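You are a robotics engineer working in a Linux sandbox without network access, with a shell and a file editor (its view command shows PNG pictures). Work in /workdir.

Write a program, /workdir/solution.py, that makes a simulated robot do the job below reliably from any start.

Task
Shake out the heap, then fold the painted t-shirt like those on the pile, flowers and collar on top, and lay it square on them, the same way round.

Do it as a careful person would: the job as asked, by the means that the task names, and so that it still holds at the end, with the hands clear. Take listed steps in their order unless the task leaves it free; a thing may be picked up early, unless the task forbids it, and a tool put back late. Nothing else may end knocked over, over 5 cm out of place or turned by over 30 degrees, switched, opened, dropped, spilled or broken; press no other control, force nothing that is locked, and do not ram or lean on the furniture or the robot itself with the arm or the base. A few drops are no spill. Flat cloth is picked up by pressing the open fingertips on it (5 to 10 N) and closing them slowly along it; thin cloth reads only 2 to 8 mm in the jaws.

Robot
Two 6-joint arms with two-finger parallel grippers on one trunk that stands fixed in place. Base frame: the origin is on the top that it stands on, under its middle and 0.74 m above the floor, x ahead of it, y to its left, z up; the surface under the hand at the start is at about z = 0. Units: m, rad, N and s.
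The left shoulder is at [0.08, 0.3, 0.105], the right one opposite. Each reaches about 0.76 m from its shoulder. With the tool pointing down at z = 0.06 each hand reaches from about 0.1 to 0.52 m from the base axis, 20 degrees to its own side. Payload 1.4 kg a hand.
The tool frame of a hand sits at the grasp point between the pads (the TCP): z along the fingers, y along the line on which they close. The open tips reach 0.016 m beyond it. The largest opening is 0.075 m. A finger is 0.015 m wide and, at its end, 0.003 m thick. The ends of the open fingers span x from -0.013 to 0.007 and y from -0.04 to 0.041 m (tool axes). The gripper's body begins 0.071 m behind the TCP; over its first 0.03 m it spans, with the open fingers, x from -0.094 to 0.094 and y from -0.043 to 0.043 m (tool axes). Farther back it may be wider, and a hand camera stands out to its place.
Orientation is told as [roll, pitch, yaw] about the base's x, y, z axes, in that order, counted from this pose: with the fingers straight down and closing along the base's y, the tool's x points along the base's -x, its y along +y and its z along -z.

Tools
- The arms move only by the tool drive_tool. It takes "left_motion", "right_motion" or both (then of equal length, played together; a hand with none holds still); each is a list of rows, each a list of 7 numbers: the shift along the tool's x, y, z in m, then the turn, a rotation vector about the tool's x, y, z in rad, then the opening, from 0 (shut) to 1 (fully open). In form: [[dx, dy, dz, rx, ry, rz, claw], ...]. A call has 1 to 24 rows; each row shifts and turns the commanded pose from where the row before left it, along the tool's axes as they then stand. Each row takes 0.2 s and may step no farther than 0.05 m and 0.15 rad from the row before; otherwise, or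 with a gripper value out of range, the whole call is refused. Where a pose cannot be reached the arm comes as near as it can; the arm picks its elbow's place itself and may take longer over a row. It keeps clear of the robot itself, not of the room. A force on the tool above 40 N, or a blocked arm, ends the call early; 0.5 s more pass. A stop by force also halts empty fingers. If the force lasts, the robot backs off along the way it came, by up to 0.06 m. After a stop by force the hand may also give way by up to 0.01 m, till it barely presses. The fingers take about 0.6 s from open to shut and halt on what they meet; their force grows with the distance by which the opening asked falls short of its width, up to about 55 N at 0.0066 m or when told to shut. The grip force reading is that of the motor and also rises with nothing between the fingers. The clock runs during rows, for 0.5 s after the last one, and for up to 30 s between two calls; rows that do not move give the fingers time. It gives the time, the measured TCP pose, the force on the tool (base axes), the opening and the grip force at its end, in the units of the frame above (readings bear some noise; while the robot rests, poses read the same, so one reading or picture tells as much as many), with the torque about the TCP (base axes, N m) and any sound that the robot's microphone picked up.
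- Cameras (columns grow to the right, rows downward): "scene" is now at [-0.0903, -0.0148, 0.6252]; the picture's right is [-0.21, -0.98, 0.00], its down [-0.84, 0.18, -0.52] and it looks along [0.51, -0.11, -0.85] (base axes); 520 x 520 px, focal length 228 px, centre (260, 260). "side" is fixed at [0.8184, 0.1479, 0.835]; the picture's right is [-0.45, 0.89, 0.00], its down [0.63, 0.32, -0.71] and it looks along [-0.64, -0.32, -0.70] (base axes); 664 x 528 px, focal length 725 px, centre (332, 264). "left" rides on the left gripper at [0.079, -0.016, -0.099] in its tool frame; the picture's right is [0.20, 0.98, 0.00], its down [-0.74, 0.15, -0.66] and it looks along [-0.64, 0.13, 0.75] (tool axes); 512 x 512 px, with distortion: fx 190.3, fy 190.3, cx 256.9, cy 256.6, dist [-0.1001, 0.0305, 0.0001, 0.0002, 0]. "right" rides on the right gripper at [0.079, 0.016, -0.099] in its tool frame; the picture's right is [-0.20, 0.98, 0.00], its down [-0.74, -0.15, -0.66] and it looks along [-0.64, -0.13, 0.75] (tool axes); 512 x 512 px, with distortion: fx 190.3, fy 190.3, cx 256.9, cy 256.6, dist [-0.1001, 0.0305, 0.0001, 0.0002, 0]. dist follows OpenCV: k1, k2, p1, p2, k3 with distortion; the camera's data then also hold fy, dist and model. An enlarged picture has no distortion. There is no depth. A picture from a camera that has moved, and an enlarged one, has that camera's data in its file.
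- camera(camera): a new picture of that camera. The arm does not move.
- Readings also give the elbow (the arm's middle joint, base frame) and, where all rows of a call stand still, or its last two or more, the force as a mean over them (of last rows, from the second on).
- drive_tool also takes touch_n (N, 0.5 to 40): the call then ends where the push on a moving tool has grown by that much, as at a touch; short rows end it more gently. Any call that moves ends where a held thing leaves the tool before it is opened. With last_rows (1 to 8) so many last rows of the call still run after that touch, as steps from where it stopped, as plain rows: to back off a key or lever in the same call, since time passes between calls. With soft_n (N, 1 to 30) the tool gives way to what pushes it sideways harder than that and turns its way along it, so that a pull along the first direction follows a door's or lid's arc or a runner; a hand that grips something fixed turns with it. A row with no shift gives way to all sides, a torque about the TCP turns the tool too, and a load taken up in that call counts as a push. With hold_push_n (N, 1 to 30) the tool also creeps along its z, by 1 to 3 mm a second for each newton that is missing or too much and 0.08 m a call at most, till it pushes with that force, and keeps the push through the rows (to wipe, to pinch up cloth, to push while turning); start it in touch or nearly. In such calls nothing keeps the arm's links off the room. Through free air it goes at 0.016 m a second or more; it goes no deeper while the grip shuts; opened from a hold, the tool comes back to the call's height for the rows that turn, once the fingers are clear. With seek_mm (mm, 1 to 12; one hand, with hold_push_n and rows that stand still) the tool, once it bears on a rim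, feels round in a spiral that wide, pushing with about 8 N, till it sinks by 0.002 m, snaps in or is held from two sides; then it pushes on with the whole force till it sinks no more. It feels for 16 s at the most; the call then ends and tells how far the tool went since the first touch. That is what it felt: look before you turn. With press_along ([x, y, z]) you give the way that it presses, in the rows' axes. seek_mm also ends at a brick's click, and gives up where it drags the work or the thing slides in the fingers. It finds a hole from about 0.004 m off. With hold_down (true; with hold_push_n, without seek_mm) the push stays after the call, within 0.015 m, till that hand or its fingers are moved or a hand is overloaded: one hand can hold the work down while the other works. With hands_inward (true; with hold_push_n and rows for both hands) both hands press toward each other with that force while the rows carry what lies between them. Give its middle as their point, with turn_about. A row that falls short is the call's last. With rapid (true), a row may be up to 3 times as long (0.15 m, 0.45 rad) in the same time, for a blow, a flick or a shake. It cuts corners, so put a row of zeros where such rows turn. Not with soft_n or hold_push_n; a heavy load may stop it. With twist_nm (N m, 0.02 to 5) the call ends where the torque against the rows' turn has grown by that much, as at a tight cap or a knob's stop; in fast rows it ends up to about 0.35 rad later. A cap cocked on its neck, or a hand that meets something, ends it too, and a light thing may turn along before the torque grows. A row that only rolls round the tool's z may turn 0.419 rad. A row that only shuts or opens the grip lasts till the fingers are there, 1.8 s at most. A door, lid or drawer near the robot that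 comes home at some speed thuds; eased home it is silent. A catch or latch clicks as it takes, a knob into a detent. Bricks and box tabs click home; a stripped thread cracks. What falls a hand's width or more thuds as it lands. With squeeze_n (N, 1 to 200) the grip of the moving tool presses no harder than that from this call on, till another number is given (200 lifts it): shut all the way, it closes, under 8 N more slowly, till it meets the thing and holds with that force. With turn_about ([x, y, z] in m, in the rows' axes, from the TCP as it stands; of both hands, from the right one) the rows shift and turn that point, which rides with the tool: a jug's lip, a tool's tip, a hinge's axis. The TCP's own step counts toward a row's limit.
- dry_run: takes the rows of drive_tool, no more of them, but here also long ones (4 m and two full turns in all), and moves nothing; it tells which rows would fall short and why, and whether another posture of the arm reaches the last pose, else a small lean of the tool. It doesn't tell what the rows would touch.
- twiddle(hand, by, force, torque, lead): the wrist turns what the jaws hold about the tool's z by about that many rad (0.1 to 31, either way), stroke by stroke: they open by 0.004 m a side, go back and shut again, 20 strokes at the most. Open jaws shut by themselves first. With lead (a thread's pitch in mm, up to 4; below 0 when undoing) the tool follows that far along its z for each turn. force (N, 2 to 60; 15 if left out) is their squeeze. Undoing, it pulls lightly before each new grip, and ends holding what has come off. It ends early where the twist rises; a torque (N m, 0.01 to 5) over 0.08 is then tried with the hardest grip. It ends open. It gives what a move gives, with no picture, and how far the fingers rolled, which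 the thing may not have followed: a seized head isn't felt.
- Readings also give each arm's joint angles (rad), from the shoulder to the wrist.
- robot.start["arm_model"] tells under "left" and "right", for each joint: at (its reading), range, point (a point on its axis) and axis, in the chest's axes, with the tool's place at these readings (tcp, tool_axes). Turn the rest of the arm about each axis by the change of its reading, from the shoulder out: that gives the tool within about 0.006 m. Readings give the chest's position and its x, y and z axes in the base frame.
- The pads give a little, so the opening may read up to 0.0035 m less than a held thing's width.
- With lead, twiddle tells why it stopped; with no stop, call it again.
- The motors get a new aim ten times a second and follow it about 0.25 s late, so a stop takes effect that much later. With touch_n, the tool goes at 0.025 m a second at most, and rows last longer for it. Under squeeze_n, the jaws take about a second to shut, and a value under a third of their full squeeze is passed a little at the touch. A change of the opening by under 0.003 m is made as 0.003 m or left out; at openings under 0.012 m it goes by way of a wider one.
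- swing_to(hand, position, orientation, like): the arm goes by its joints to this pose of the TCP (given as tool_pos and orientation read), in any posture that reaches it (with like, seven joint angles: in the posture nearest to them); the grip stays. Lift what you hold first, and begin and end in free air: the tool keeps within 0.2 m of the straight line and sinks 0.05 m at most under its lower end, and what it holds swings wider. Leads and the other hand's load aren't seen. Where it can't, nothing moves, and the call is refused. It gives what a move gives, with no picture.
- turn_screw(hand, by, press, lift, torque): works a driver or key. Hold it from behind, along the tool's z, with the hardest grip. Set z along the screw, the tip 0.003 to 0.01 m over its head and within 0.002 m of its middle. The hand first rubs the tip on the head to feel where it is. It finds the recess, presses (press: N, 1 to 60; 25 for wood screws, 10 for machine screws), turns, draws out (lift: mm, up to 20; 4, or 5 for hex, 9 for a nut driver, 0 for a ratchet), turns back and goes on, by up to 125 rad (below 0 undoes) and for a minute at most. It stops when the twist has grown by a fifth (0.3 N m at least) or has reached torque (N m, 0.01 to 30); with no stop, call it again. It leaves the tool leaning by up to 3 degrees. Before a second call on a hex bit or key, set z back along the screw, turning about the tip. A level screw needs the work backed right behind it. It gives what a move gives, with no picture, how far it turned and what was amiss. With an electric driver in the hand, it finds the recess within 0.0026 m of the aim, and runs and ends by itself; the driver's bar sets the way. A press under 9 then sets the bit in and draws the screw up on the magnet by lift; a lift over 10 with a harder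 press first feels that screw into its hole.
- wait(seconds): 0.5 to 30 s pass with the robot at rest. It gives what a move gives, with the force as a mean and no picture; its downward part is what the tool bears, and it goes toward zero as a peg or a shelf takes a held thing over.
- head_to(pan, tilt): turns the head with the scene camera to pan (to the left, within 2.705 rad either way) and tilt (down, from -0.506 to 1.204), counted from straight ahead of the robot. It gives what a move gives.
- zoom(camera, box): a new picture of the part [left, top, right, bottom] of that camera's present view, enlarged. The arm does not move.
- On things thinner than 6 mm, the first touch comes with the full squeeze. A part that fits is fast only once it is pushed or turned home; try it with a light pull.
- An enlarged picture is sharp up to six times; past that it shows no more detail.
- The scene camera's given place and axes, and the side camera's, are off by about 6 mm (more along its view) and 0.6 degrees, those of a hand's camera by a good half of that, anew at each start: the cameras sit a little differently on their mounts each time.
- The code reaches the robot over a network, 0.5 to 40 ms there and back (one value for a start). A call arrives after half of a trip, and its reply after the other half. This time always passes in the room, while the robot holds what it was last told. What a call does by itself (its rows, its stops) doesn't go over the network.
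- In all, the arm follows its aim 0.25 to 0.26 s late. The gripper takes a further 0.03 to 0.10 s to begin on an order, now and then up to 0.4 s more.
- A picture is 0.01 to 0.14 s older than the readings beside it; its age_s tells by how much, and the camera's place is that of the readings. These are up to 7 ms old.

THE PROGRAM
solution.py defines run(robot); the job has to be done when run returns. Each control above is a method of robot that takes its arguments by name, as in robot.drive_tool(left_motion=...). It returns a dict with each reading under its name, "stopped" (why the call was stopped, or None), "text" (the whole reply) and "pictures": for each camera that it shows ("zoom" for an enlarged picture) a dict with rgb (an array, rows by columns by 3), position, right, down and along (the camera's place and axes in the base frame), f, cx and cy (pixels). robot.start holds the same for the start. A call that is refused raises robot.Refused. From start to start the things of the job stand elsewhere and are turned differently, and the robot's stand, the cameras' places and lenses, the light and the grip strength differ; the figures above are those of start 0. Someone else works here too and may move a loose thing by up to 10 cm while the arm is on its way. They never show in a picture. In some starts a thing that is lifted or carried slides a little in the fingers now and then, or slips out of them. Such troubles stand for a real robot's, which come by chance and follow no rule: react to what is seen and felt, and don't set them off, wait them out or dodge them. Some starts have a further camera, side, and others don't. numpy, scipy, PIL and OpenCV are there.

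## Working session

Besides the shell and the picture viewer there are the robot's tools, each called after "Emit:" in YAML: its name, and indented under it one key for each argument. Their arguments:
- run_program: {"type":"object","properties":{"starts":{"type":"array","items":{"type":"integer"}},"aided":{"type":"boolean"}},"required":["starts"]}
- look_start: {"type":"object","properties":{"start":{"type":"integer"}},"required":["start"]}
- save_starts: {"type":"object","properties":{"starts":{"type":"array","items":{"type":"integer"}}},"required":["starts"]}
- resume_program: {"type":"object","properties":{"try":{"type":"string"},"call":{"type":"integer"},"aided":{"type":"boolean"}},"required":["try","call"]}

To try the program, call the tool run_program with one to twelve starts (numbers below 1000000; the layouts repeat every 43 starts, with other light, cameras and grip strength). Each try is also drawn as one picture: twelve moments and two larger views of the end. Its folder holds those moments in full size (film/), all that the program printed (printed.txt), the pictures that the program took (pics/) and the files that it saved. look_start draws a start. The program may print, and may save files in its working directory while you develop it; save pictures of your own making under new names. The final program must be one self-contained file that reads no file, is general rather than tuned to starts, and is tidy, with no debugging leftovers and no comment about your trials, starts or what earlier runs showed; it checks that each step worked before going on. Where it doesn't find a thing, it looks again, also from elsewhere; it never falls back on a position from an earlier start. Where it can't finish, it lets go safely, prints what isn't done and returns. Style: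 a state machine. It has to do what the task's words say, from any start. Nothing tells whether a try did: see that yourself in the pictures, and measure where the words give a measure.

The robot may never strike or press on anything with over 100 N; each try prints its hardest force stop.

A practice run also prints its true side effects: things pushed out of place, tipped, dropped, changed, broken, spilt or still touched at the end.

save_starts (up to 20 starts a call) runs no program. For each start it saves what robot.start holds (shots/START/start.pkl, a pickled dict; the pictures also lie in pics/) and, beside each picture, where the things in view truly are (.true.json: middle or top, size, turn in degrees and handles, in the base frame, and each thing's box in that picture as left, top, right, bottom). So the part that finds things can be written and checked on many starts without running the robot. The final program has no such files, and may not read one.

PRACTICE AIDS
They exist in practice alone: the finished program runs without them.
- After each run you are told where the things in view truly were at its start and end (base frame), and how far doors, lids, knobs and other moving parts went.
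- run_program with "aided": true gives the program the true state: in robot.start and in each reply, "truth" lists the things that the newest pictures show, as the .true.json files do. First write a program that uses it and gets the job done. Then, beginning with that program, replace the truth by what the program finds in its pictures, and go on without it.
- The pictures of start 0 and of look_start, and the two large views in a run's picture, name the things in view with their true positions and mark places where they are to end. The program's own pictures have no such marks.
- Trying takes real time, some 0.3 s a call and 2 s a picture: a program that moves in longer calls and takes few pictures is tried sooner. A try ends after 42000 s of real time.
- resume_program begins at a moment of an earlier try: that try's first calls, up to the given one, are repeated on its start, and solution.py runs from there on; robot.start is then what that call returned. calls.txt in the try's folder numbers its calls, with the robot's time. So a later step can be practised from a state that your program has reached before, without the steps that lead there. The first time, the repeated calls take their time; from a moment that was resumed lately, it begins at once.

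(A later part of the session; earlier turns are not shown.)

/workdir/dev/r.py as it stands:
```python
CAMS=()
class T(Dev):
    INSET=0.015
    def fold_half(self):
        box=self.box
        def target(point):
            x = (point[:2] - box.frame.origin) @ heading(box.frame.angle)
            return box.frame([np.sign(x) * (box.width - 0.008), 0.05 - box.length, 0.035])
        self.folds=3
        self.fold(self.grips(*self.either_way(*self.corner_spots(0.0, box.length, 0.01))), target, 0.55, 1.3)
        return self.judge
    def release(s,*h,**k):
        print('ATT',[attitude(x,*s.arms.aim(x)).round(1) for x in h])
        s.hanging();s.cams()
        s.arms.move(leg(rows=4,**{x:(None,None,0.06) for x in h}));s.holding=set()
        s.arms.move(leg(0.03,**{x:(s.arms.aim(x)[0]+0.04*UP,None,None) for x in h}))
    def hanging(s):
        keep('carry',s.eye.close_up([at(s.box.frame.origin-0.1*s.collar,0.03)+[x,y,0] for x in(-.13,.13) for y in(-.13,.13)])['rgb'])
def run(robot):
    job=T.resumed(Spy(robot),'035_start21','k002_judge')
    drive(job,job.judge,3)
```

```bash
cd /workdir/dev && ls -la && wc -l p1.py p2.py p3.py p4.py p5.py e3.py e5.py r.py && cat mk.sh
```

```text
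total 19176
drwxr-xr-x 2 agent agent    4096 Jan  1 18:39 .
drwxr-xr-x 9 agent agent    4096 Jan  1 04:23 ..
-rw-r--r-- 1 agent agent     579 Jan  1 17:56 a.txt
-rw-r--r-- 1 agent agent     551 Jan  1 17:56 b.txt
-rw-r--r-- 1 agent agent    4417 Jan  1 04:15 bot.py
-rw-r--r-- 1 agent agent     495 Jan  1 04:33 e1.py
-rw-r--r-- 1 agent agent    1931 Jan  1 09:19 e2.py
-rw-r--r-- 1 agent agent    5734 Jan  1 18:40 e3.py
-rw-r--r-- 1 agent agent    1663 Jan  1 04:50 e4.py
-rw-r--r-- 1 agent agent      69 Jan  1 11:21 e5.py
-rw-r--r-- 1 agent agent    1965 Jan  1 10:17 e6.py
-rw-r--r-- 1 agent agent    2181 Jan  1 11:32 fake.py
-rwxr-xr-x 1 agent agent     263 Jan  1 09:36 fk.sh
-rw-r--r-- 1 agent agent     746 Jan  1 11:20 fr.py
-rw-r--r-- 1 agent agent    1685 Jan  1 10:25 hook.py
-rw-r--r-- 1 agent agent    2102 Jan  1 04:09 kin.py
-rwxr-xr-x 1 agent agent     137 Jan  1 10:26 lg.sh
-rw-r--r-- 1 agent agent     693 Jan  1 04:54 lib.py
-rw-r--r-- 1 agent agent    2004 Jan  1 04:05 lib0.py
-rw-r--r-- 1 agent agent  647978 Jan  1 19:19 m.png
-rw-r--r-- 1 agent agent 2871572 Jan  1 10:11 m1.png
-rw-r--r-- 1 agent agent 2419158 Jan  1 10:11 m2.png
-rwxr-xr-x 1 agent agent     125 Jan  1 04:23 mk.sh
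-rw-r--r-- 1 agent agent     716 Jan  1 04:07 mont.py
-rw-r--r-- 1 agent agent   14574 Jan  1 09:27 old_p3.txt
-rw-r--r-- 1 agent agent   20669 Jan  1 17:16 old_p3b.txt
-rw-r--r-- 1 agent agent    9529 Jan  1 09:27 old_p4.txt
-rw-r--r-- 1 agent agent   15219 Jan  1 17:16 old_p4b.txt
-rw-r--r-- 1 agent agent   17299 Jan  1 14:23 old_p5_A.txt
-rw-r--r-- 1 agent agent   17349 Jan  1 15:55 old_p5_C.txt
-rw-r--r-- 1 agent agent   16030 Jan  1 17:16 old_p5b.txt
-rw-r--r-- 1 agent agent    1625 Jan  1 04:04 ortho.py
-rw-r--r-- 1 agent agent 3047468 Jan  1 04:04 osheet0.png
-rw-r--r-- 1 agent agent 2987149 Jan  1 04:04 osheet1.png
-rw-r--r-- 1 agent agent  197729 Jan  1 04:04 osheet2.png
-rw-r--r-- 1 agent agent   11550 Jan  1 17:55 p1.py
-rw-r--r-- 1 agent agent   17824 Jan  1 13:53 p2.py
-rw-r--r-- 1 agent agent   21025 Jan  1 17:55 p3.py
-rw-r--r-- 1 agent agent   15775 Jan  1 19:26 p4.py
-rw-r--r-- 1 agent agent   15676 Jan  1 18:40 p5.py
-rw-r--r-- 1 agent agent     981 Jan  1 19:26 r.py
-rw-r--r-- 1 agent agent     933 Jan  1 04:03 sheet.py
-rw-r--r-- 1 agent agent 2589699 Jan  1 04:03 sheet0.png
-rw-r--r-- 1 agent agent 2441265 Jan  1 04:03 sheet1.png
-rw-r--r-- 1 agent agent 1925897 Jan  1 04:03 sheet2.png
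-rw-r--r-- 1 agent agent     297 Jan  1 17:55 sub.py
-rw-r--r-- 1 agent agent     744 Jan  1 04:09 t1.py
-rw-r--r-- 1 agent agent     625 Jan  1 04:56 t10.py
-rw-r--r-- 1 agent agent     450 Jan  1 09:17 t11.py
-rw-r--r-- 1 agent agent     940 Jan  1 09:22 t12.py
-rw-r--r-- 1 agent agent    1644 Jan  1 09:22 t13.py
-rw-r--r-- 1 agent agent    1685 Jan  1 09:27 t14.py
-rw-r--r-- 1 agent agent     958 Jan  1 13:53 t15.py
-rw-r--r-- 1 agent agent    2122 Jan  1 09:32 t16.py
-rw-r--r-- 1 agent agent     571 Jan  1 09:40 t17.py
-rw-r--r-- 1 agent agent     816 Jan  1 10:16 t18.py
-rw-r--r-- 1 agent agent    1497 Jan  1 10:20 t19.py
-rw-r--r-- 1 agent agent     709 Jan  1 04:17 t2.py
-rw-r--r-- 1 agent agent    1963 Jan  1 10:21 t20.py
-rw-r--r-- 1 agent agent    1342 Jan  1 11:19 t21.py
-rw-r--r-- 1 agent agent    1380 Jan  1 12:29 t22.py
-rw-r--r-- 1 agent agent     710 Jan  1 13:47 t23.py
-rw-r--r-- 1 agent agent     700 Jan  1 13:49 t24.py
-rw-r--r-- 1 agent agent     773 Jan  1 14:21 t25.py
-rw-r--r-- 1 agent agent     674 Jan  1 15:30 t26.py
-rw-r--r-- 1 agent agent     614 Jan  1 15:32 t27.py
-rw-r--r-- 1 agent agent     514 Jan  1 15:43 t28.py
-rw-r--r-- 1 agent agent     841 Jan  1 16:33 t29.py
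-rw-r--r-- 1 agent agent    1990 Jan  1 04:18 t3.py
-rw-r--r-- 1 agent agent    1225 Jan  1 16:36 t30.py
-rw-r--r-- 1 agent agent    1621 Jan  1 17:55 t31.py
-rw-r--r-- 1 agent agent     631 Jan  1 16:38 t32.py
-rw-r--r-- 1 agent agent    1013 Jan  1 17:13 t33.py
-rw-r--r-- 1 agent agent    1499 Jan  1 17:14 t34.py
-rw-r--r-- 1 agent agent    1081 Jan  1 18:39 t35.py
-rw-r--r-- 1 agent agent     534 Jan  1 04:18 t4.py
-rw-r--r-- 1 agent agent     477 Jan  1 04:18 t5.py
-rw-r--r-- 1 agent agent     738 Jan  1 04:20 t6.py
-rw-r--r-- 1 agent agent     799 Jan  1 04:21 t7.py
-rw-r--r-- 1 agent agent    2125 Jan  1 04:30 t8.py
-rw-r--r-- 1 agent agent    1094 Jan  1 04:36 t9.py
-rwxr-xr-x 1 agent agent     341 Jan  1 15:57 v.sh
-rw-r--r-- 1 agent agent     797 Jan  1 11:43 z.py
  254 p1.py
  353 p2.py
  362 p3.py
  289 p4.py
  284 p5.py
   99 e3.py
    3 e5.py
   21 r.py
 1665 total
#!/bin/bash
cd /workdir/dev; cat p[0-9].py hook.py "$@" > ../solution.py; python3 -m py_compile ../solution.py && echo built
```

```bash
cd /workdir/dev && cat p1.py
```

```text
"""Shake out a t-shirt, fold it like those on the pile and lay it on them."""
from collections import namedtuple
from contextlib import suppress

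import cv2
import numpy as np
from scipy import ndimage
from scipy.optimize import least_squares
from scipy.spatial.distance import cdist
from scipy.spatial.transform import Rotation

HANDS = ("left", "right")
OTHER = {"left": "right", "right": "left"}
SIDE = {"left": 1.0, "right": -1.0}
UP = np.array([0.0, 0.0, 1.0])


class Setback(Exception):
    """A step did not work; the state machine looks again and decides anew."""


# ---------------------------------------------------------------- geometry

def unit(v):
    return np.asarray(v, float) / max(np.linalg.norm(v), 1e-9)


def norm(v):
    return np.linalg.norm(v, axis=-1)


def across(v):
    return np.stack([-v[..., 1], v[..., 0]], -1)


def heading(angle):
    return np.stack([np.cos(angle), np.sin(angle)], -1)


def bearing(v):
    return np.arctan2(v[..., 1], v[..., 0])


def spun(v, angle):
    return v * np.cos(angle)[..., None] + across(v) * np.sin(angle)[..., None]


def wrap(angle):
    return (angle + np.pi) % (2 * np.pi) - np.pi


def at(xy, z):
    xy = np.asarray(xy, float)
    return np.stack(np.broadcast_arrays(xy[..., 0], xy[..., 1], z), -1)


def turn(axis, angle):
    """Rotation matrices about the x (0), y (1) or z (2) axis."""
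    angle = np.asarray(angle, float)
    i, j = (axis + 1) % 3, (axis + 2) % 3
    m = np.zeros(angle.shape + (3, 3))
    m[..., axis, axis] = 1
    m[..., i, i] = m[..., j, j] = np.cos(angle)
    m[..., j, i] = np.sin(angle)
    m[..., i, j] = -np.sin(angle)
    return m


def rotvec(start, end):
    return Rotation.from_matrix(start.T @ end).as_rotvec()


# -------------------------------------------------------------- kinematics
# Poses are those of the point between the fingertips.

DOWN = np.diag([-1.0, 1.0, -1.0])
BASE = {"left": np.array([0.06, 0.3]), "right": np.array([0.06, -0.3])}
SHOULDER = (0.02, 0.105)
UPPER_ARM, FOREARM, FOREARM_BEND, WRIST = 0.264, 0.2522, 0.2402, 0.074
TIP = np.array([0.002, 0.0, 0.016])
WRIST_TO_TIP = np.array([0.044, 0.0, 0.1663]) + TIP
JOINT_LOW = np.array([-2.5, -1.536, 0.5, -1.536, -1.536, -2.059])
JOINT_HIGH = np.array([2.5, 2.059, 3.054, 1.536, 1.536, 2.059])
STIFFNESS = np.array([80.0, 80.0, 80.0, 10.0, 10.0, 10.0])
OPENING = 0.075


def inverse(hand, point, axes):
    """Joint angles for one pose or a stack of them; a straight elbow if too far."""
    wrist = point - axes @ WRIST_TO_TIP
    dx, dy = wrist[..., 0] - BASE[hand][0], wrist[..., 1] - BASE[hand][1]
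    swing = np.arctan2(dy, dx)
    m = turn(2, -swing) @ axes
    pitch = (np.arctan2(m[..., 0, 2], m[..., 2, 2]) + 1.2) % (2 * np.pi) - 1.2
    out = np.hypot(dx, dy) - SHOULDER[0] - WRIST * np.sin(pitch)
    up = wrist[..., 2] - SHOULDER[1] - WRIST * np.cos(pitch)
    bend = np.arccos(np.clip((out ** 2 + up ** 2 - UPPER_ARM ** 2 - FOREARM ** 2)
                             / (2 * UPPER_ARM * FOREARM), -1, 1))
    shoulder = np.arctan2(out, up) - np.arctan2(FOREARM * np.sin(bend), UPPER_ARM + FOREARM * np.cos(bend))
    elbow = bend + FOREARM_BEND
    return np.stack([swing, shoulder, elbow, pitch - shoulder - elbow,
                     -np.arcsin(np.clip(m[..., 1, 2], -1, 1)),
                     np.arctan2(m[..., 1, 0], m[..., 1, 1])], -1)


# Balls wrap each arm from foot to wrist and then the hand: motor, plate, camera stalk, camera, fingers and tips.
HAND = np.array([(-0.046, 0.0, -0.135, 0.036), *[(x, y, -0.092, 0.028) for x in (-0.075, -0.018) for y in (-0.025, 0.025)],
                 (0.035, -0.011, -0.128, 0.016), (0.085, -0.017, -0.125, 0.019), (-0.017, 0.0, -0.056, 0.037), (0.0, 0.0, -0.006, 0.012)])
BALLS = np.r_[0.095, 0.046, 0.035, 0.065, 0.05, 0.05, 0.04, 0.05, 0.038, 0.04, HAND[:, 3]]
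# The camera's pole and the plates that the arms stand on.
TRUNK = np.array([(0.0, 0.0, 0.02, 0.085), (-0.01, 0.0, 0.08, 0.065), (-0.025, 0.0, 0.16, 0.055), (-0.04, 0.0, 0.24, 0.04),
                  (-0.055, 0.0, 0.32, 0.035), (0.065, 0.225, 0.0, 0.07), (0.065, -0.225, 0.0, 0.07)])


def forward(hand, q):
    """Fingertip point, tool axes and the middles of the balls that wrap the arm from foot to tip."""
    swing = q[..., 0]

    def link(length, angle):
        return length * np.stack([np.sin(angle) * np.cos(swing), np.sin(angle) * np.sin(swing), np.cos(angle)], -1)

    fore = q[..., 1] + q[..., 2]
    pitch = fore + q[..., 3]
    axes = turn(2, swing) @ turn(1, pitch) @ turn(0, q[..., 4]) @ turn(2, q[..., 5])
    shoulder = at(BASE[hand], SHOULDER[1]) + link(SHOULDER[0], np.pi / 2 + 0 * swing)
    elbow = shoulder + link(UPPER_ARM, q[..., 1])
    hump = elbow + link(0.04, fore - np.pi / 2)
    end = elbow + link(FOREARM, fore - FOREARM_BEND)
    wrist = end + link(WRIST, pitch)
    tip = wrist + axes @ WRIST_TO_TIP
    balls = [at(BASE[hand], 0.02) + 0 * tip, shoulder, (2 * shoulder + elbow) / 3, (shoulder + 2 * elbow) / 3,
             hump, (2 * hump + end) / 3, (hump + 2 * end) / 3, end, wrist, wrist + link(0.06, pitch - np.pi / 2)]
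    return tip, axes, np.concatenate([np.stack(balls, -2), tip[..., None, :] + HAND[:, :3] * [1, SIDE[hand], 1] @ axes.swapaxes(-1, -2)], -2)


def gap(these, their_radii, those, radii):
    """The least gap between two sets of balls."""
    squares = (these ** 2).sum(-1)[..., None] + (those ** 2).sum(-1)[..., None, :] - 2 * these @ those.swapaxes(-1, -2)
    return (np.sqrt(np.abs(squares)) - (their_radii[:, None] + radii)).min((-1, -2))


def apart(left, right):
    """The least gap between the two arms in these poses."""
    balls = [forward(hand, inverse(hand, *pose))[2] for hand, pose in zip(HANDS, (left, right))]
    return gap(balls[0], BALLS, balls[1], BALLS)


def crowding(left, right):
    """Zero where the two arms keep well clear of each other, else a measure of how near they come."""
    return 1.5 * (0.026 - apart(left, right)).clip(0)


class Room:
    """The table top as four edges, and the walls that stand along some of them."""
    SHELF_DEPTH, SHELF_HEIGHT = 0.115, 0.435

    def __init__(self, normals, offsets, walled):
        self.normals, self.offsets, self.walled = normals, offsets, walled
        self.hemmed_in = {hand: self.from_walls(BASE[hand]) < 0.25 for hand in HANDS}
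        self.pile = None

    def from_walls(self, xy):
        return (self.offsets - xy @ self.normals.T)[..., self.walled].min(-1, initial=1.0)

    def inside(self, xy):
        """How far points lie inside the table's edges."""
        return (self.offsets - np.asarray(xy)[..., :2] @ self.normals.T).min(-1)

    def clearance(self, balls):
        """The least gap between the arm and a wall, or a shelf that the wall may carry."""
        apart = self.offsets[self.walled] - balls[..., 4:, :2] @ self.normals[self.walled].T
        beside, below = apart - self.SHELF_DEPTH, self.SHELF_HEIGHT - balls[..., 4:, 2:]
        shelf = np.where((beside > 0) & (below > 0), np.hypot(beside, below), np.maximum(beside, below))
        return (np.minimum(apart - 0.02, shelf) - BALLS[4:, None]).min((-1, -2), initial=1.0)

    def fault(self, hand, point, axes):
        """Zero where the arm can take a pose in safety, else a measure of what is amiss."""
        q = inverse(hand, point, axes)
        tip, _, balls = forward(hand, q)
        limits = np.maximum(JOINT_LOW + 0.05 - q, q - JOINT_HIGH + 0.05).clip(0).sum(-1)
        limits += self.hemmed_in[hand] * (-q[..., 1]).clip(0)
        low = (BALLS[4:-1] - 0.005 + np.minimum(point[..., 2:], 0) - balls[..., 4:-1, 2]).clip(0).max(-1)
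        if self.pile:
            low += (BALLS[7:-2] - self.pile.clearance(balls[..., 7:-2, :])).clip(0).max(-1)
        own = np.minimum(gap(balls[..., 7:, :], BALLS[7:], balls[..., :4, :], BALLS[:4]) - 0.02,
                         gap(balls[..., 4:, :], BALLS[4:], TRUNK[:, :3], TRUNK[:, 3]) - 0.005)
        outward = point[..., :2] - BASE[hand]
        folded = (0.07 - ((balls[..., 8, :2] - BASE[hand]) * outward).sum(-1) / (norm(outward) + 1e-6)).clip(0)
        return (folded + 0.3 * limits + (norm(tip - point) - 1e-4).clip(0) + low
                + 2 * (0.02 - self.clearance(balls)).clip(0) + (-own).clip(0) + (0.13 - norm(outward)).clip(0))

    def lean(self, hand, point, angles):
        """The attitude leant in or out as little as lets the arm reach the point, and the fault left."""
        angles = np.clip(angles, [-1.2, -1.3, -1.9], [2.2, 1.3, 1.9])
        if self.fault(hand, point, tool_axes(hand, point, angles)) == 0:
            return angles, 0.0
        options = np.tile(angles, (90, 1))
        options[:, 0] = np.linspace(-0.8, 2.0, 90)
        faults = self.fault(hand, point, tool_axes(hand, point, options))
        best = np.argmin(faults * 200 + np.abs(options[:, 0] - angles[0]))
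        return options[best], faults[best]

    def lean_along(self, hand, points, angles):
        """The attitudes along a way, leant smoothly in or out where reach and walls demand it."""
        if self.fault(hand, points, tool_axes(hand, points, angles))[1:].max() < 1e-3:
            return angles
        leans = np.arange(-20, 21) * 0.04
        options = angles[:, None] + leans[:, None] * [1, 0, 0]
        costs = 200 * self.fault(hand, points[:, None], tool_axes(hand, points[:, None], options)) + np.abs(leans)
        costs[0, leans != 0] = np.inf
        costs[-1] *= 20
        change = np.abs(leans[:, None] - leans)
        change = np.where(change < 0.13, 10 * change ** 2, np.inf)
        for i in range(1, len(costs)):
            costs[i] += (costs[i - 1] + change).min(1)
        picks = [costs[-1].argmin()]
        for row in costs[-2::-1]:
            picks.append((row + change[picks[-1]]).argmin())
        return options[np.arange(len(points)), picks[::-1]]


def tool_axes(hand, point, angles):
    """Tool axes from an attitude: outward tilt, sideways tilt and roll in the arm's own plane."""
    angles = np.asarray(angles, float)
    return (turn(2, bearing(np.asarray(point)[..., :2] - BASE[hand])) @ turn(1, np.pi - angles[..., 0])
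            @ turn(0, angles[..., 1]) @ turn(2, angles[..., 2]))


def attitude(hand, point, axes):
    m = turn(2, -bearing(np.asarray(point)[..., :2] - BASE[hand])) @ axes
    return np.stack([np.arctan2(m[..., 0, 2], -m[..., 2, 2]), -np.arcsin(np.clip(m[..., 1, 2], -1, 1)),
                     np.arctan2(m[..., 1, 0], m[..., 1, 1])], -1)


class Reach:
    """A table of how hard it is for each hand to bring its fingertips to a point."""
    LOW, STEP, SHAPE = np.array([-0.06, -0.57, 0.0]), np.array([0.025, 0.025, 0.06]), (33, 47, 12)

    def __init__(self, room):
        points = self.LOW + self.STEP * np.moveaxis(np.indices(self.SHAPE), 0, -1)
        self.costs = {}
        for hand in HANDS:
            costs = np.full(self.SHAPE, 10.0)
            for tilt in np.arange(-0.64, 1.9, 0.08):
                axes = tool_axes(hand, points, [tilt, 0, 0])
                awkward = 1.5 * (abs(tilt) - 0.3 - 4 * points[..., 2]).clip(0)
                hopeful = (costs > awkward) & (inverse(hand, points, axes)[..., 3] < JOINT_HIGH[3])
                faults = room.fault(hand, points[hopeful], axes[hopeful])
                costs[hopeful] = np.minimum(costs[hopeful], awkward[hopeful] + 100 * faults)
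            self.costs[hand] = costs

    def cost(self, hand, points):
        cells = np.moveaxis((points - self.LOW) / self.STEP, -1, 0)
        return ndimage.map_coordinates(self.costs[hand], cells.reshape(3, -1), order=1, cval=10).reshape(cells.shape[1:])
```

```bash
cd /workdir/dev && cat p3.py
```

```text
# ------------------------------------------------------------------ motion

def leg(step=0.048, rows=1, curved=False, **goals):
    """A stretch of way, straight or curved round the arm's foot.

    Each hand's goal is (point, axes, jaw), with None for no change.
    """
    return step, rows, curved, goals


class Arms:
    """Both arms, commanded by where their fingertips are to be."""

    def __init__(self, robot, eye):
        self.robot, self.room = robot, eye.room
        self.reply = robot.start
        self.error = {hand: np.zeros(9) for hand in HANDS}
        self.sent = {hand: self.reading(hand) for hand in HANDS}
        self.wish = {hand: self.sent[hand][1] for hand in HANDS}
        self.jaw = {hand: OPENING for hand in HANDS}
        self.rests = {}

    def find_rest(self, hand, eye, cloth):
        """A pose in which the arm hides the least of the table, and none of these points, from the scene camera."""
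        swing, radius, z = np.mgrid[-1.3:0.65:0.1, 0.22:0.58:0.04, 0.1:0.17:0.06].reshape(3, -1)
        points = at(BASE[hand] + radius[:, None] * heading(-SIDE[hand] * swing), z)
        axes = tool_axes(hand, points, np.outer(2 * z + 3 * (radius - 0.38).clip(0), [1, 0, 0]))
        balls = forward(hand, inverse(hand, points, axes))[2]
        table = at(np.mgrid[0.1:0.72:0.04, -0.4:0.45:0.04].reshape(2, -1).T, 0)
        table = table[self.room.inside(table) > 0]
        hidden = [(eye.uncovered(table, each, BALLS) < 0.02).mean() + 2 * (eye.uncovered(cloth, each, BALLS) < 0.04).mean() for each in balls]
        costs = (hidden + 10 * self.room.fault(hand, points, axes) + 2 * (0.035 - self.room.clearance(balls)).clip(0)
                 + 0.03 * norm(points - self.sent[hand][0]))
        self.rests[hand] = points[costs.argmin()], axes[costs.argmin()]

    def reading(self, hand):
        roll, pitch, yaw = self.reply[hand + "_orientation"]
        axes = turn(2, yaw) @ turn(1, pitch) @ turn(0, roll) @ DOWN
        return np.array(self.reply[hand + "_tool_pos"]) + axes @ TIP, axes

    @staticmethod
    def corrected(hand, pose, error):
        """The true pose behind a reading, given offsets of the joints and a shift."""
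        tip, axes, _ = forward(hand, inverse(hand, *pose) + error[:6])
        return tip + error[6:], axes

    def uncorrected(self, hand, point, axes):
        error = self.error[hand]
        return forward(hand, inverse(hand, point - error[6:], axes) - error[:6])[:2]

    def pose(self, hand):
        return self.corrected(hand, self.reading(hand), self.error[hand])

    def aim(self, hand):
        return self.corrected(hand, self.sent[hand], self.error[hand])

    def balls(self, hand):
        return forward(hand, inverse(hand, *self.pose(hand)))[2]

    def width(self, hand):
        return self.reply[hand + "_grip_width"]

    def trace(self, legs):
        """Each hand's way in small steps of point, attitude and jaw; its last wish for axes; where the legs end."""
        ways = {}
        for hand in HANDS:
            point, axes = self.aim(hand)
            ways[hand] = [np.r_[point, attitude(hand, point, axes), self.jaw[hand]]]
        wishes, marks = dict(self.wish), [0]
        for _, _, curved, goals in legs:
            ends = {hand: way[-1].copy() for hand, way in ways.items()}
            for hand, (point, wish, jaw) in goals.items():
                end = ends[hand]
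                end[:3], end[6] = end[:3] if point is None else point, end[6] if jaw is None else jaw
                if point is not None or wish is not None:
                    wishes[hand] = wishes[hand] if wish is None else wish
                    angles = attitude(hand, end[:3], wishes[hand])
                    if wish is None:
                        angles[2] = end[5] + wrap(angles[2] - end[5])
                    end[3:6] = self.room.lean(hand, end[:3], angles)[0]
            count = 1 + int(max(max(norm((ends[hand] - way[-1])[:3]) / 0.02, norm((ends[hand] - way[-1])[3:6]) / 0.12)
                                for hand, way in ways.items()))
            for hand, way in ways.items():
                steps = np.linspace(way[-1], ends[hand], count + 1)
                if curved:
                    outward = steps[[0, -1], :2] - BASE[hand]
                    swing, radius = np.linspace(*np.c_[bearing(outward), norm(outward)], count + 1).T
                    steps[:, :2] = BASE[hand] + radius[:, None] * heading(swing)
                way.extend(steps[1:])
            marks.append(marks[-1] + count)
        return {hand: np.array(way) for hand, way in ways.items()}, wishes, marks

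    def plan(self, legs, unchecked=0):
        """The poses of each moving hand row by row, the last wishes for axes, and the worst fault on the way."""
        ways, wishes, marks = self.trace(legs)
        moving = [hand for hand in HANDS if any(hand in each[-1] for each in legs)]
        for hand in moving:
            ways[hand][:, 3:6] = self.room.lean_along(hand, ways[hand][:, :3], ways[hand][:, 3:6])
        poses = {hand: (way[:, :3], tool_axes(hand, way[:, :3], way[:, 3:6])) for hand, way in ways.items()}
        faults = [self.room.fault(hand, *poses[hand]) for hand in moving] + [crowding(poses["left"], poses["right"])]
        shifts = np.max([norm(np.diff(points, axis=0)) for points, _ in poses.values()], 0)
        turns = np.max([Rotation.from_matrix(axes[:-1].swapaxes(1, 2) @ axes[1:]).magnitude() for _, axes in poses.values()], 0)
        grace = (1.3 - np.r_[0, np.cumsum(shifts)] / 0.2).clip(0, 1)
        fault = max((each - each[0] * grace)[marks[unchecked]:].max() for each in faults)
        stations, careful = [], 0.6 * ndimage.minimum_filter1d(apart(poses["left"], poses["right"]), 7)[1:].clip(0.04)
        for (step, count, _, _), first, last in zip(legs, marks, marks[1:]):
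            steps = np.minimum(step, careful + 2 * (careful - 0.04).clip(0))
            times = np.maximum(np.maximum(shifts / steps, turns / np.where(steps > 0.05, 0.3, 0.14))[first:last], 1e-6)
            times = np.r_[0, np.cumsum(times)]
            count = max(count, int(np.ceil(times[-1] - 0.03)))
            stations += list(np.interp(np.linspace(0, times[-1], count + 1)[1:], times, np.arange(first, last + 1)))
        rows = {hand: np.array([np.interp(stations, np.arange(len(column)), column) for column in ways[hand].T]).T for hand in moving}
        return ({hand: [(row[:3], tool_axes(hand, row[:3], row[3:6]), row[6]) for row in rows[hand]] for hand in moving},
                wishes, fault)

    def rows(self, ways, most_shift, most_turn):
        """Relative rows for drive_tool; a step that is too long is cut up."""
        rows = {hand: [] for hand in ways}
        last = {hand: (self.sent[hand][0] - self.sent[hand][1] @ TIP, self.sent[hand][1]) for hand in ways}
        for poses in zip(*ways.values()):
            goals = {hand: (point - axes @ TIP, axes, jaw) for hand, (point, axes, jaw) in zip(ways, poses)}
            parts = int(max(max(norm(goals[hand][0] - last[hand][0]) / most_shift,
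                                norm(rotvec(last[hand][1], goals[hand][1])) / most_turn) for hand in ways)) + 1
            for hand, (point, axes, jaw) in goals.items():
                shift, spin = (point - last[hand][0]) / parts, rotvec(last[hand][1], axes) / parts
                frame = last[hand][1]
                for _ in range(parts):
                    rows[hand].append([float(v) for v in (*(frame.T @ shift), *spin, np.clip(jaw / OPENING, 0, 1))])
                    frame = frame @ Rotation.from_rotvec(spin).as_matrix()
                last[hand] = point, axes
        return rows

    def move(self, *legs):
        self.move_best([legs])

    def press(self, *legs):
        """Play legs whose goals lie beyond what the hands touch."""
        self.play(*self.plan(legs)[:2], False)

    def move_best(self, routes):
        legs, ways, wishes = self.choose(routes)
        self.play(ways, wishes, any(each[0] > 0.05 for each in legs))

    def choose(self, routes):
        """The first clear one of the routes, else the best if it is nearly clear, with its plan."""
        plans = []
        for legs in routes:
            plans.append((legs, *self.plan(legs)))
            if plans[-1][3] < 0.004:
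                break
        *best, fault = min(plans, key=lambda plan: plan[3])
        if fault > 0.014:
            raise Setback("the arms have no clear way")
        return best

    def move_true(self, legs):
        """Play legs with the hands' lag made up for, if there is room for that."""
        self.move_best([self.made_up(legs), legs])

    def play(self, ways, wishes, rapid):
        ways = {hand: [(*self.uncorrected(hand, point, axes), jaw) for point, axes, jaw in way]
                for hand, way in ways.items()}
        rows = self.rows(ways, *((0.149, 0.449) if rapid else (0.0499, 0.149)))
        self.wish = wishes
        options = {"rapid": True} if rapid else {}
        for first in range(0, max(map(len, rows.values())), 24):
            part = {hand + "_motion": rows[hand][first:first + 24] for hand in rows}
            self.reply = self.robot.drive_tool(**part, **options)
            stopped = self.reply["stopped"]
            trouble = stopped or ("hand out of reach" in self.reply["text"] and "a hand fell short")
            if trouble:
                for hand in ways:
                    self.jaw[hand] = part[hand + "_motion"][-1][6] * OPENING
                    self.settle(hand, not stopped)
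                raise Setback(trouble)
        for hand, way in ways.items():
            self.sent[hand], self.jaw[hand] = way[-1][:2], way[-1][2]

    def settle(self, hand, anew):
        """Take the measured pose for the commanded one, as it is after a stop or else once it is sent anew."""
        self.sent[hand] = self.reading(hand)
        if anew:
            with suppress(self.robot.Refused):
                self.reply = self.robot.swing_to(hand=hand, position=self.reply[hand + "_tool_pos"], like=self.reply[hand + "_joint angles"],
                                                 orientation=self.reply[hand + "_orientation"])

    @staticmethod
    def pressing(hand, point, axes, force):
        """The pose to send a hand to, so that its soft joints press straight down at a point with a force."""
        q = inverse(hand, point, axes)
        levers = (forward(hand, q[..., None, :] + 0.01 * np.eye(6))[0] - forward(hand, q[..., None, :])[0])[..., 2] / 0.01
        tip, axes, _ = forward(hand, q - force * levers / STIFFNESS)
        return tip - 0.004 * UP, axes

    def pinch_options(self, hand, point, closing, slack, sweep, rough=False):
        """The best poses with level fingertips that close near a direction: where they start, their axes and their costs."""
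        yaw, tilt = np.radians(np.mgrid[-180:180:20, -39:40:13] if rough else np.mgrid[-180:180:10, -48:49:6]).reshape(2, -1)
        point, closing = point[..., None, :], closing[..., None, :]
        axes = turn(2, bearing(closing) - np.pi / 2 + yaw) @ turn(1, tilt) @ DOWN
        starts = point + sweep * axes[..., 1] * (1.4 * np.cos(yaw)).clip(-1, 1)[:, None]
        faults = self.room.fault(hand, starts, axes) * (1 + rough)
        if not rough:
            faults += self.room.fault(hand, *self.pressing(hand, point, axes, 8.0)) + self.room.fault(hand, starts + 0.055 * UP, axes)
        roll = attitude(hand, point, axes)[..., 2]
        costs = 1000 * faults + (np.sin(yaw) / slack) ** 4 + 2 * tilt ** 2 + 12 * tilt ** 4 + 0.1 * roll ** 2 + 100 * (np.abs(roll) > 1.85)
        best = np.argsort(costs)[..., :12 if rough else 90]
        return (np.take_along_axis(starts, best[..., None], -2), np.take_along_axis(axes, best[..., None, None], -3),
                np.take_along_axis(costs, best, -1))

    def attitudes(self, ways, wishes):
        """Legs that take both hands on from their first poses, turned as nearly as room allows to the wished axes; their cost."""
        grid = np.mgrid[-0.6:1.81:0.15, -0.9:0.91:0.3, -1.8:1.81:0.45].reshape(3, -1).T
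        stages = []
        for i in range(len(ways["left"])):
            options, edge = [], unit(ways["left"][i] - ways["right"][i])
            for hand in HANDS:
                point, wish = ways[hand][i], wishes[hand][i]
                angles = np.vstack([attitude(hand, point, wish), grid])
                axes = tool_axes(hand, point, angles)
                balls = forward(hand, inverse(hand, point, axes))[2]
                costs = 300 * self.room.fault(hand, point, axes) + 2 * (1 - axes @ (edge @ wish) @ edge) + 0.7 * (1 - axes[:, :, 2] @ wish[:, 2])
                best = np.argsort(costs)[:150] if stages else [0]
                options.append((angles[best], costs[best], balls[best, 4:]))
            angles, costs, balls = zip(*options)
            gaps = cdist(balls[0].reshape(-1, 3), balls[1].reshape(-1, 3)).reshape(balls[0].shape[:2] * 2) - BALLS[4:, None, None] - BALLS[4:]
            total = costs[0][:, None] + costs[1] + 400 * (0.03 - gaps.min((1, 3))).clip(0)
            changes = [cdist(now, before, "sqeuclidean") for now, before in zip(angles, stages[-1][0] if stages else angles)]
            if stages:
                total += (((stages[-1][1] + changes[0][..., None]).min(1))[:, None] + changes[1]).min(2)
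            stages.append((angles, total, changes))
        legs, ahead = [], 0
        for i, (angles, total, changes) in reversed(list(enumerate(stages))):
            picks = np.unravel_index((total + ahead).argmin(), total.shape)
            ahead = changes[0][picks[0]][:, None] + changes[1][picks[1]]
            legs.insert(0, leg(0.035, **{hand: (ways[hand][i], tool_axes(hand, ways[hand][i], each[pick]), None)
                                         for hand, each, pick in zip(HANDS, angles, picks)}))
        return legs[1:], stages[-1][1].min()

    def made_up(self, legs):
        """The legs with their goals shifted by as much as the hands now trail and sag."""
        lags = {hand: np.clip(self.aim(hand)[0] - self.pose(hand)[0], -0.012, [0.012, 0.012, 0.03]) for hand in HANDS}
        return [(*pace, {hand: (point + lags[hand], *rest) for hand, (point, *rest) in goals.items()}) for *pace, goals in legs]

    def detour(self, goals):
        """Legs by which the hands get round each other and the room, found by growing random trees from both ends."""
        poses = [{hand: self.aim(hand) for hand in HANDS}, {hand: goals.get(hand, self.aim(hand))[:2] for hand in HANDS}]
        ends = np.array([[np.r_[point, self.room.lean(hand, point, attitude(hand, point, axes))[0]]
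                          for hand, (point, axes) in each.items()] for each in poses])
        scale, moving = np.array([1.0, 1.0, 1.0, 0.2, 0.2, 0.12]), np.array([[hand in goals] for hand in HANDS])

        def faults(states):
            pair = [(each[:, :3], tool_axes(hand, each[:, :3], each[:, 3:])) for hand, each in zip(HANDS, states.swapaxes(0, 1))]
            floor = (ends[:, None, :, 2] + 0.4 * (norm(states[..., :2] - ends[:, None, :, :2]) - 0.03).clip(0)).min(0).clip(None, 0.07)
            return sum(map(self.room.fault, HANDS, *zip(*pair))) + crowding(*pair) + (floor - states[..., 2]).clip(0).sum(-1)

        def advance(here, there):
            states = np.linspace(here, there, 2 + int(norm((there - here) * scale).max() / 0.015))
            grace = (1.3 - norm((states - ends[:, None]) * scale).max(-1) / 0.15).clip(0, 1)
            good = np.argmax(np.r_[faults(states) > 0.002 + end_faults @ grace, True])
            return states[good - 1 if good == len(states) else max(good - 2, 0)]

        def grow(tree, target):
            path = min(tree, key=lambda path: np.square((path[-1] - target) * scale).sum())
            tree.append([*path, advance(path[-1], target)])
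            return tree[-1][-1]

        end_faults, trees, dice = faults(ends), [[[end]] for end in ends], np.random.default_rng(0)
        for count in range(500):
            target = ends[0] + dice.uniform(-0.3, 1.3, (2, 1)).clip(0, 1) * (ends[1] - ends[0])
            target += moving * dice.uniform(0, 0.14, (2, 1)) * dice.normal(size=(2, 6)) / scale
            reached = grow(trees[count % 2], target)
            if np.allclose(grow(trees[1 - count % 2], reached), reached):
                path = trees[0][-1] + trees[1][-1][-2::-1]
                while len(path) > 1:
                    path = next((path[i:] for i in range(len(path) - 1, 1, -1) if np.allclose(advance(path[0], path[i]), path[i])), path[1:])
                    yield leg(0.06, **{hand: (state[:3], tool_axes(hand, state[:3], state[3:]), goals[hand][2])
                                       for hand, state in zip(HANDS, path[0]) if hand in goals})
                return
        raise Setback("the arms have no clear way")

    def travel(self, **goals):
        """Go through free air to goals, coming from above where there is room for that."""
        def routes():
            lifts = {hand: (at(self.aim(hand)[0], 0.09), None, None) for hand in goals if self.aim(hand)[0][2] < 0.07}
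            overs = {hand: (at(point, max(0.09, point[2])), *rest) for hand, (point, *rest) in goals.items()}
            downs = {hand: goal for hand, goal in goals.items() if goal[0][2] < 0.09}
            yield [each for each in (leg(0.07, **lifts), leg(0.08, curved=True, **overs), leg(0.03, **downs)) if each[-1]]
            yield list(self.detour(goals))

        self.move_best(routes())

    def park(self, *hands):
        """Take hands out of the scene camera's view of the table."""
        goals = {hand: (*self.rests[hand], None) for hand in hands or HANDS if norm(self.aim(hand)[0] - self.rests[hand][0]) > 0.04}
        if goals:
            self.travel(**goals)


def calibrate(arms, eye):
    """Show the fingertips over free spots of the table, touch them, and fit the arms' and the camera's errors."""
    grid, room = eye.GRID, eye.room
    sights, touches = [], []
    for hand in HANDS:
        options = []
        for xy in np.mgrid[0.16:0.6:0.035, -0.3:0.31:0.035].reshape(2, -1).T:
            point = at(xy, 0.04)
            angles, fault = room.lean(hand, point, np.zeros(3))
            if fault > 0 or abs(angles[0]) > 0.5 or room.inside(xy) < 0.05:
                continue
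            axes = tool_axes(hand, point, angles + np.outer([-0.9, -0.45, 0, 0.45, 0.9], UP))
            poses = {hand: (point, axes), OTHER[hand]: arms.aim(OTHER[hand])}
            faults = room.fault(hand, point, axes) + room.fault(hand, at(xy, 0), axes) + crowding(poses["left"], poses["right"])
            margins = [min(eye.uncovered(point, balls[:-2], BALLS[:-2] + 0.012), eye.uncovered(point, arms.balls(OTHER[hand]), BALLS))
                       for balls in forward(hand, inverse(hand, point, axes))[2]] - 100 * faults
            if margins.max() > 0.02:
                options.append((point, axes[margins.argmax()]))
        tried, wanted = [], len(sights) + 6
        while len(sights) < wanted and len(tried) < 9:
            free = -grid.depth(eye.view().cloth)
            options = [(point, axes) for point, axes in options if grid.sample(free, point) > 0.05]
            if not options:
                break
            apart = [min([norm(point - t) for t in tried], default=-norm(point - [0.3, 0, 0])) for point, _ in options]
            point, axes = options.pop(int(np.argmax(apart)))
            tried.append(point)
            try:
                arms.travel(**{hand: (point, axes, 0.0)})
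                pose = arms.reading(hand)
                picture = eye.close_up([pose[0] + 0.07 * at(heading(k * np.pi / 2), 0) for k in range(4)])
                pixel = find_fingertip(picture, pose[0], pose[1][:, 2])
                if pixel is not None:
                    sights.append((hand, pose, picture, pixel))
                arms.press(leg(0.008, **{hand: (*arms.pressing(hand, at(point, -0.004), axes, 4.0), None)}))
                touches.append((hand, arms.reading(hand)))
            except Setback:
                continue
        arms.park(hand)
    fit_errors(arms, eye, sights, touches)
    return sights, touches


def fit_errors(arms, eye, sights, touches):
    spread = np.array([0.01] * 3 + [0.006] * 3 + ([0.015, 0.015, 0.02, 0.04, 0.04, 0.03] + [0.003] * 3) * 2)

    def misfit(x):
        errors = dict(zip(HANDS, x[6:].reshape(2, 9)))
        gaps = [Arms.corrected(hand, pose, errors[hand])[0][2] for hand, pose in touches]
        for hand, pose, picture, pixel in sights:
            point, _ = Arms.corrected(hand, pose, errors[hand])
            gaps += list((project(picture, point, x[:6]) - pixel) * norm(point - picture["position"]) / picture["f"])
        return np.array(gaps) / 0.002

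    def soft(x):
        gaps = misfit(x * spread)
        return np.r_[gaps / (1 + (gaps / 2.5) ** 2) ** 0.35, x]

    x = least_squares(soft, np.zeros(24), max_nfev=12).x * spread
    eye.error = x[:6]
    arms.error = dict(zip(HANDS, x[6:].reshape(2, 9)))
    return misfit(x) * 2
```

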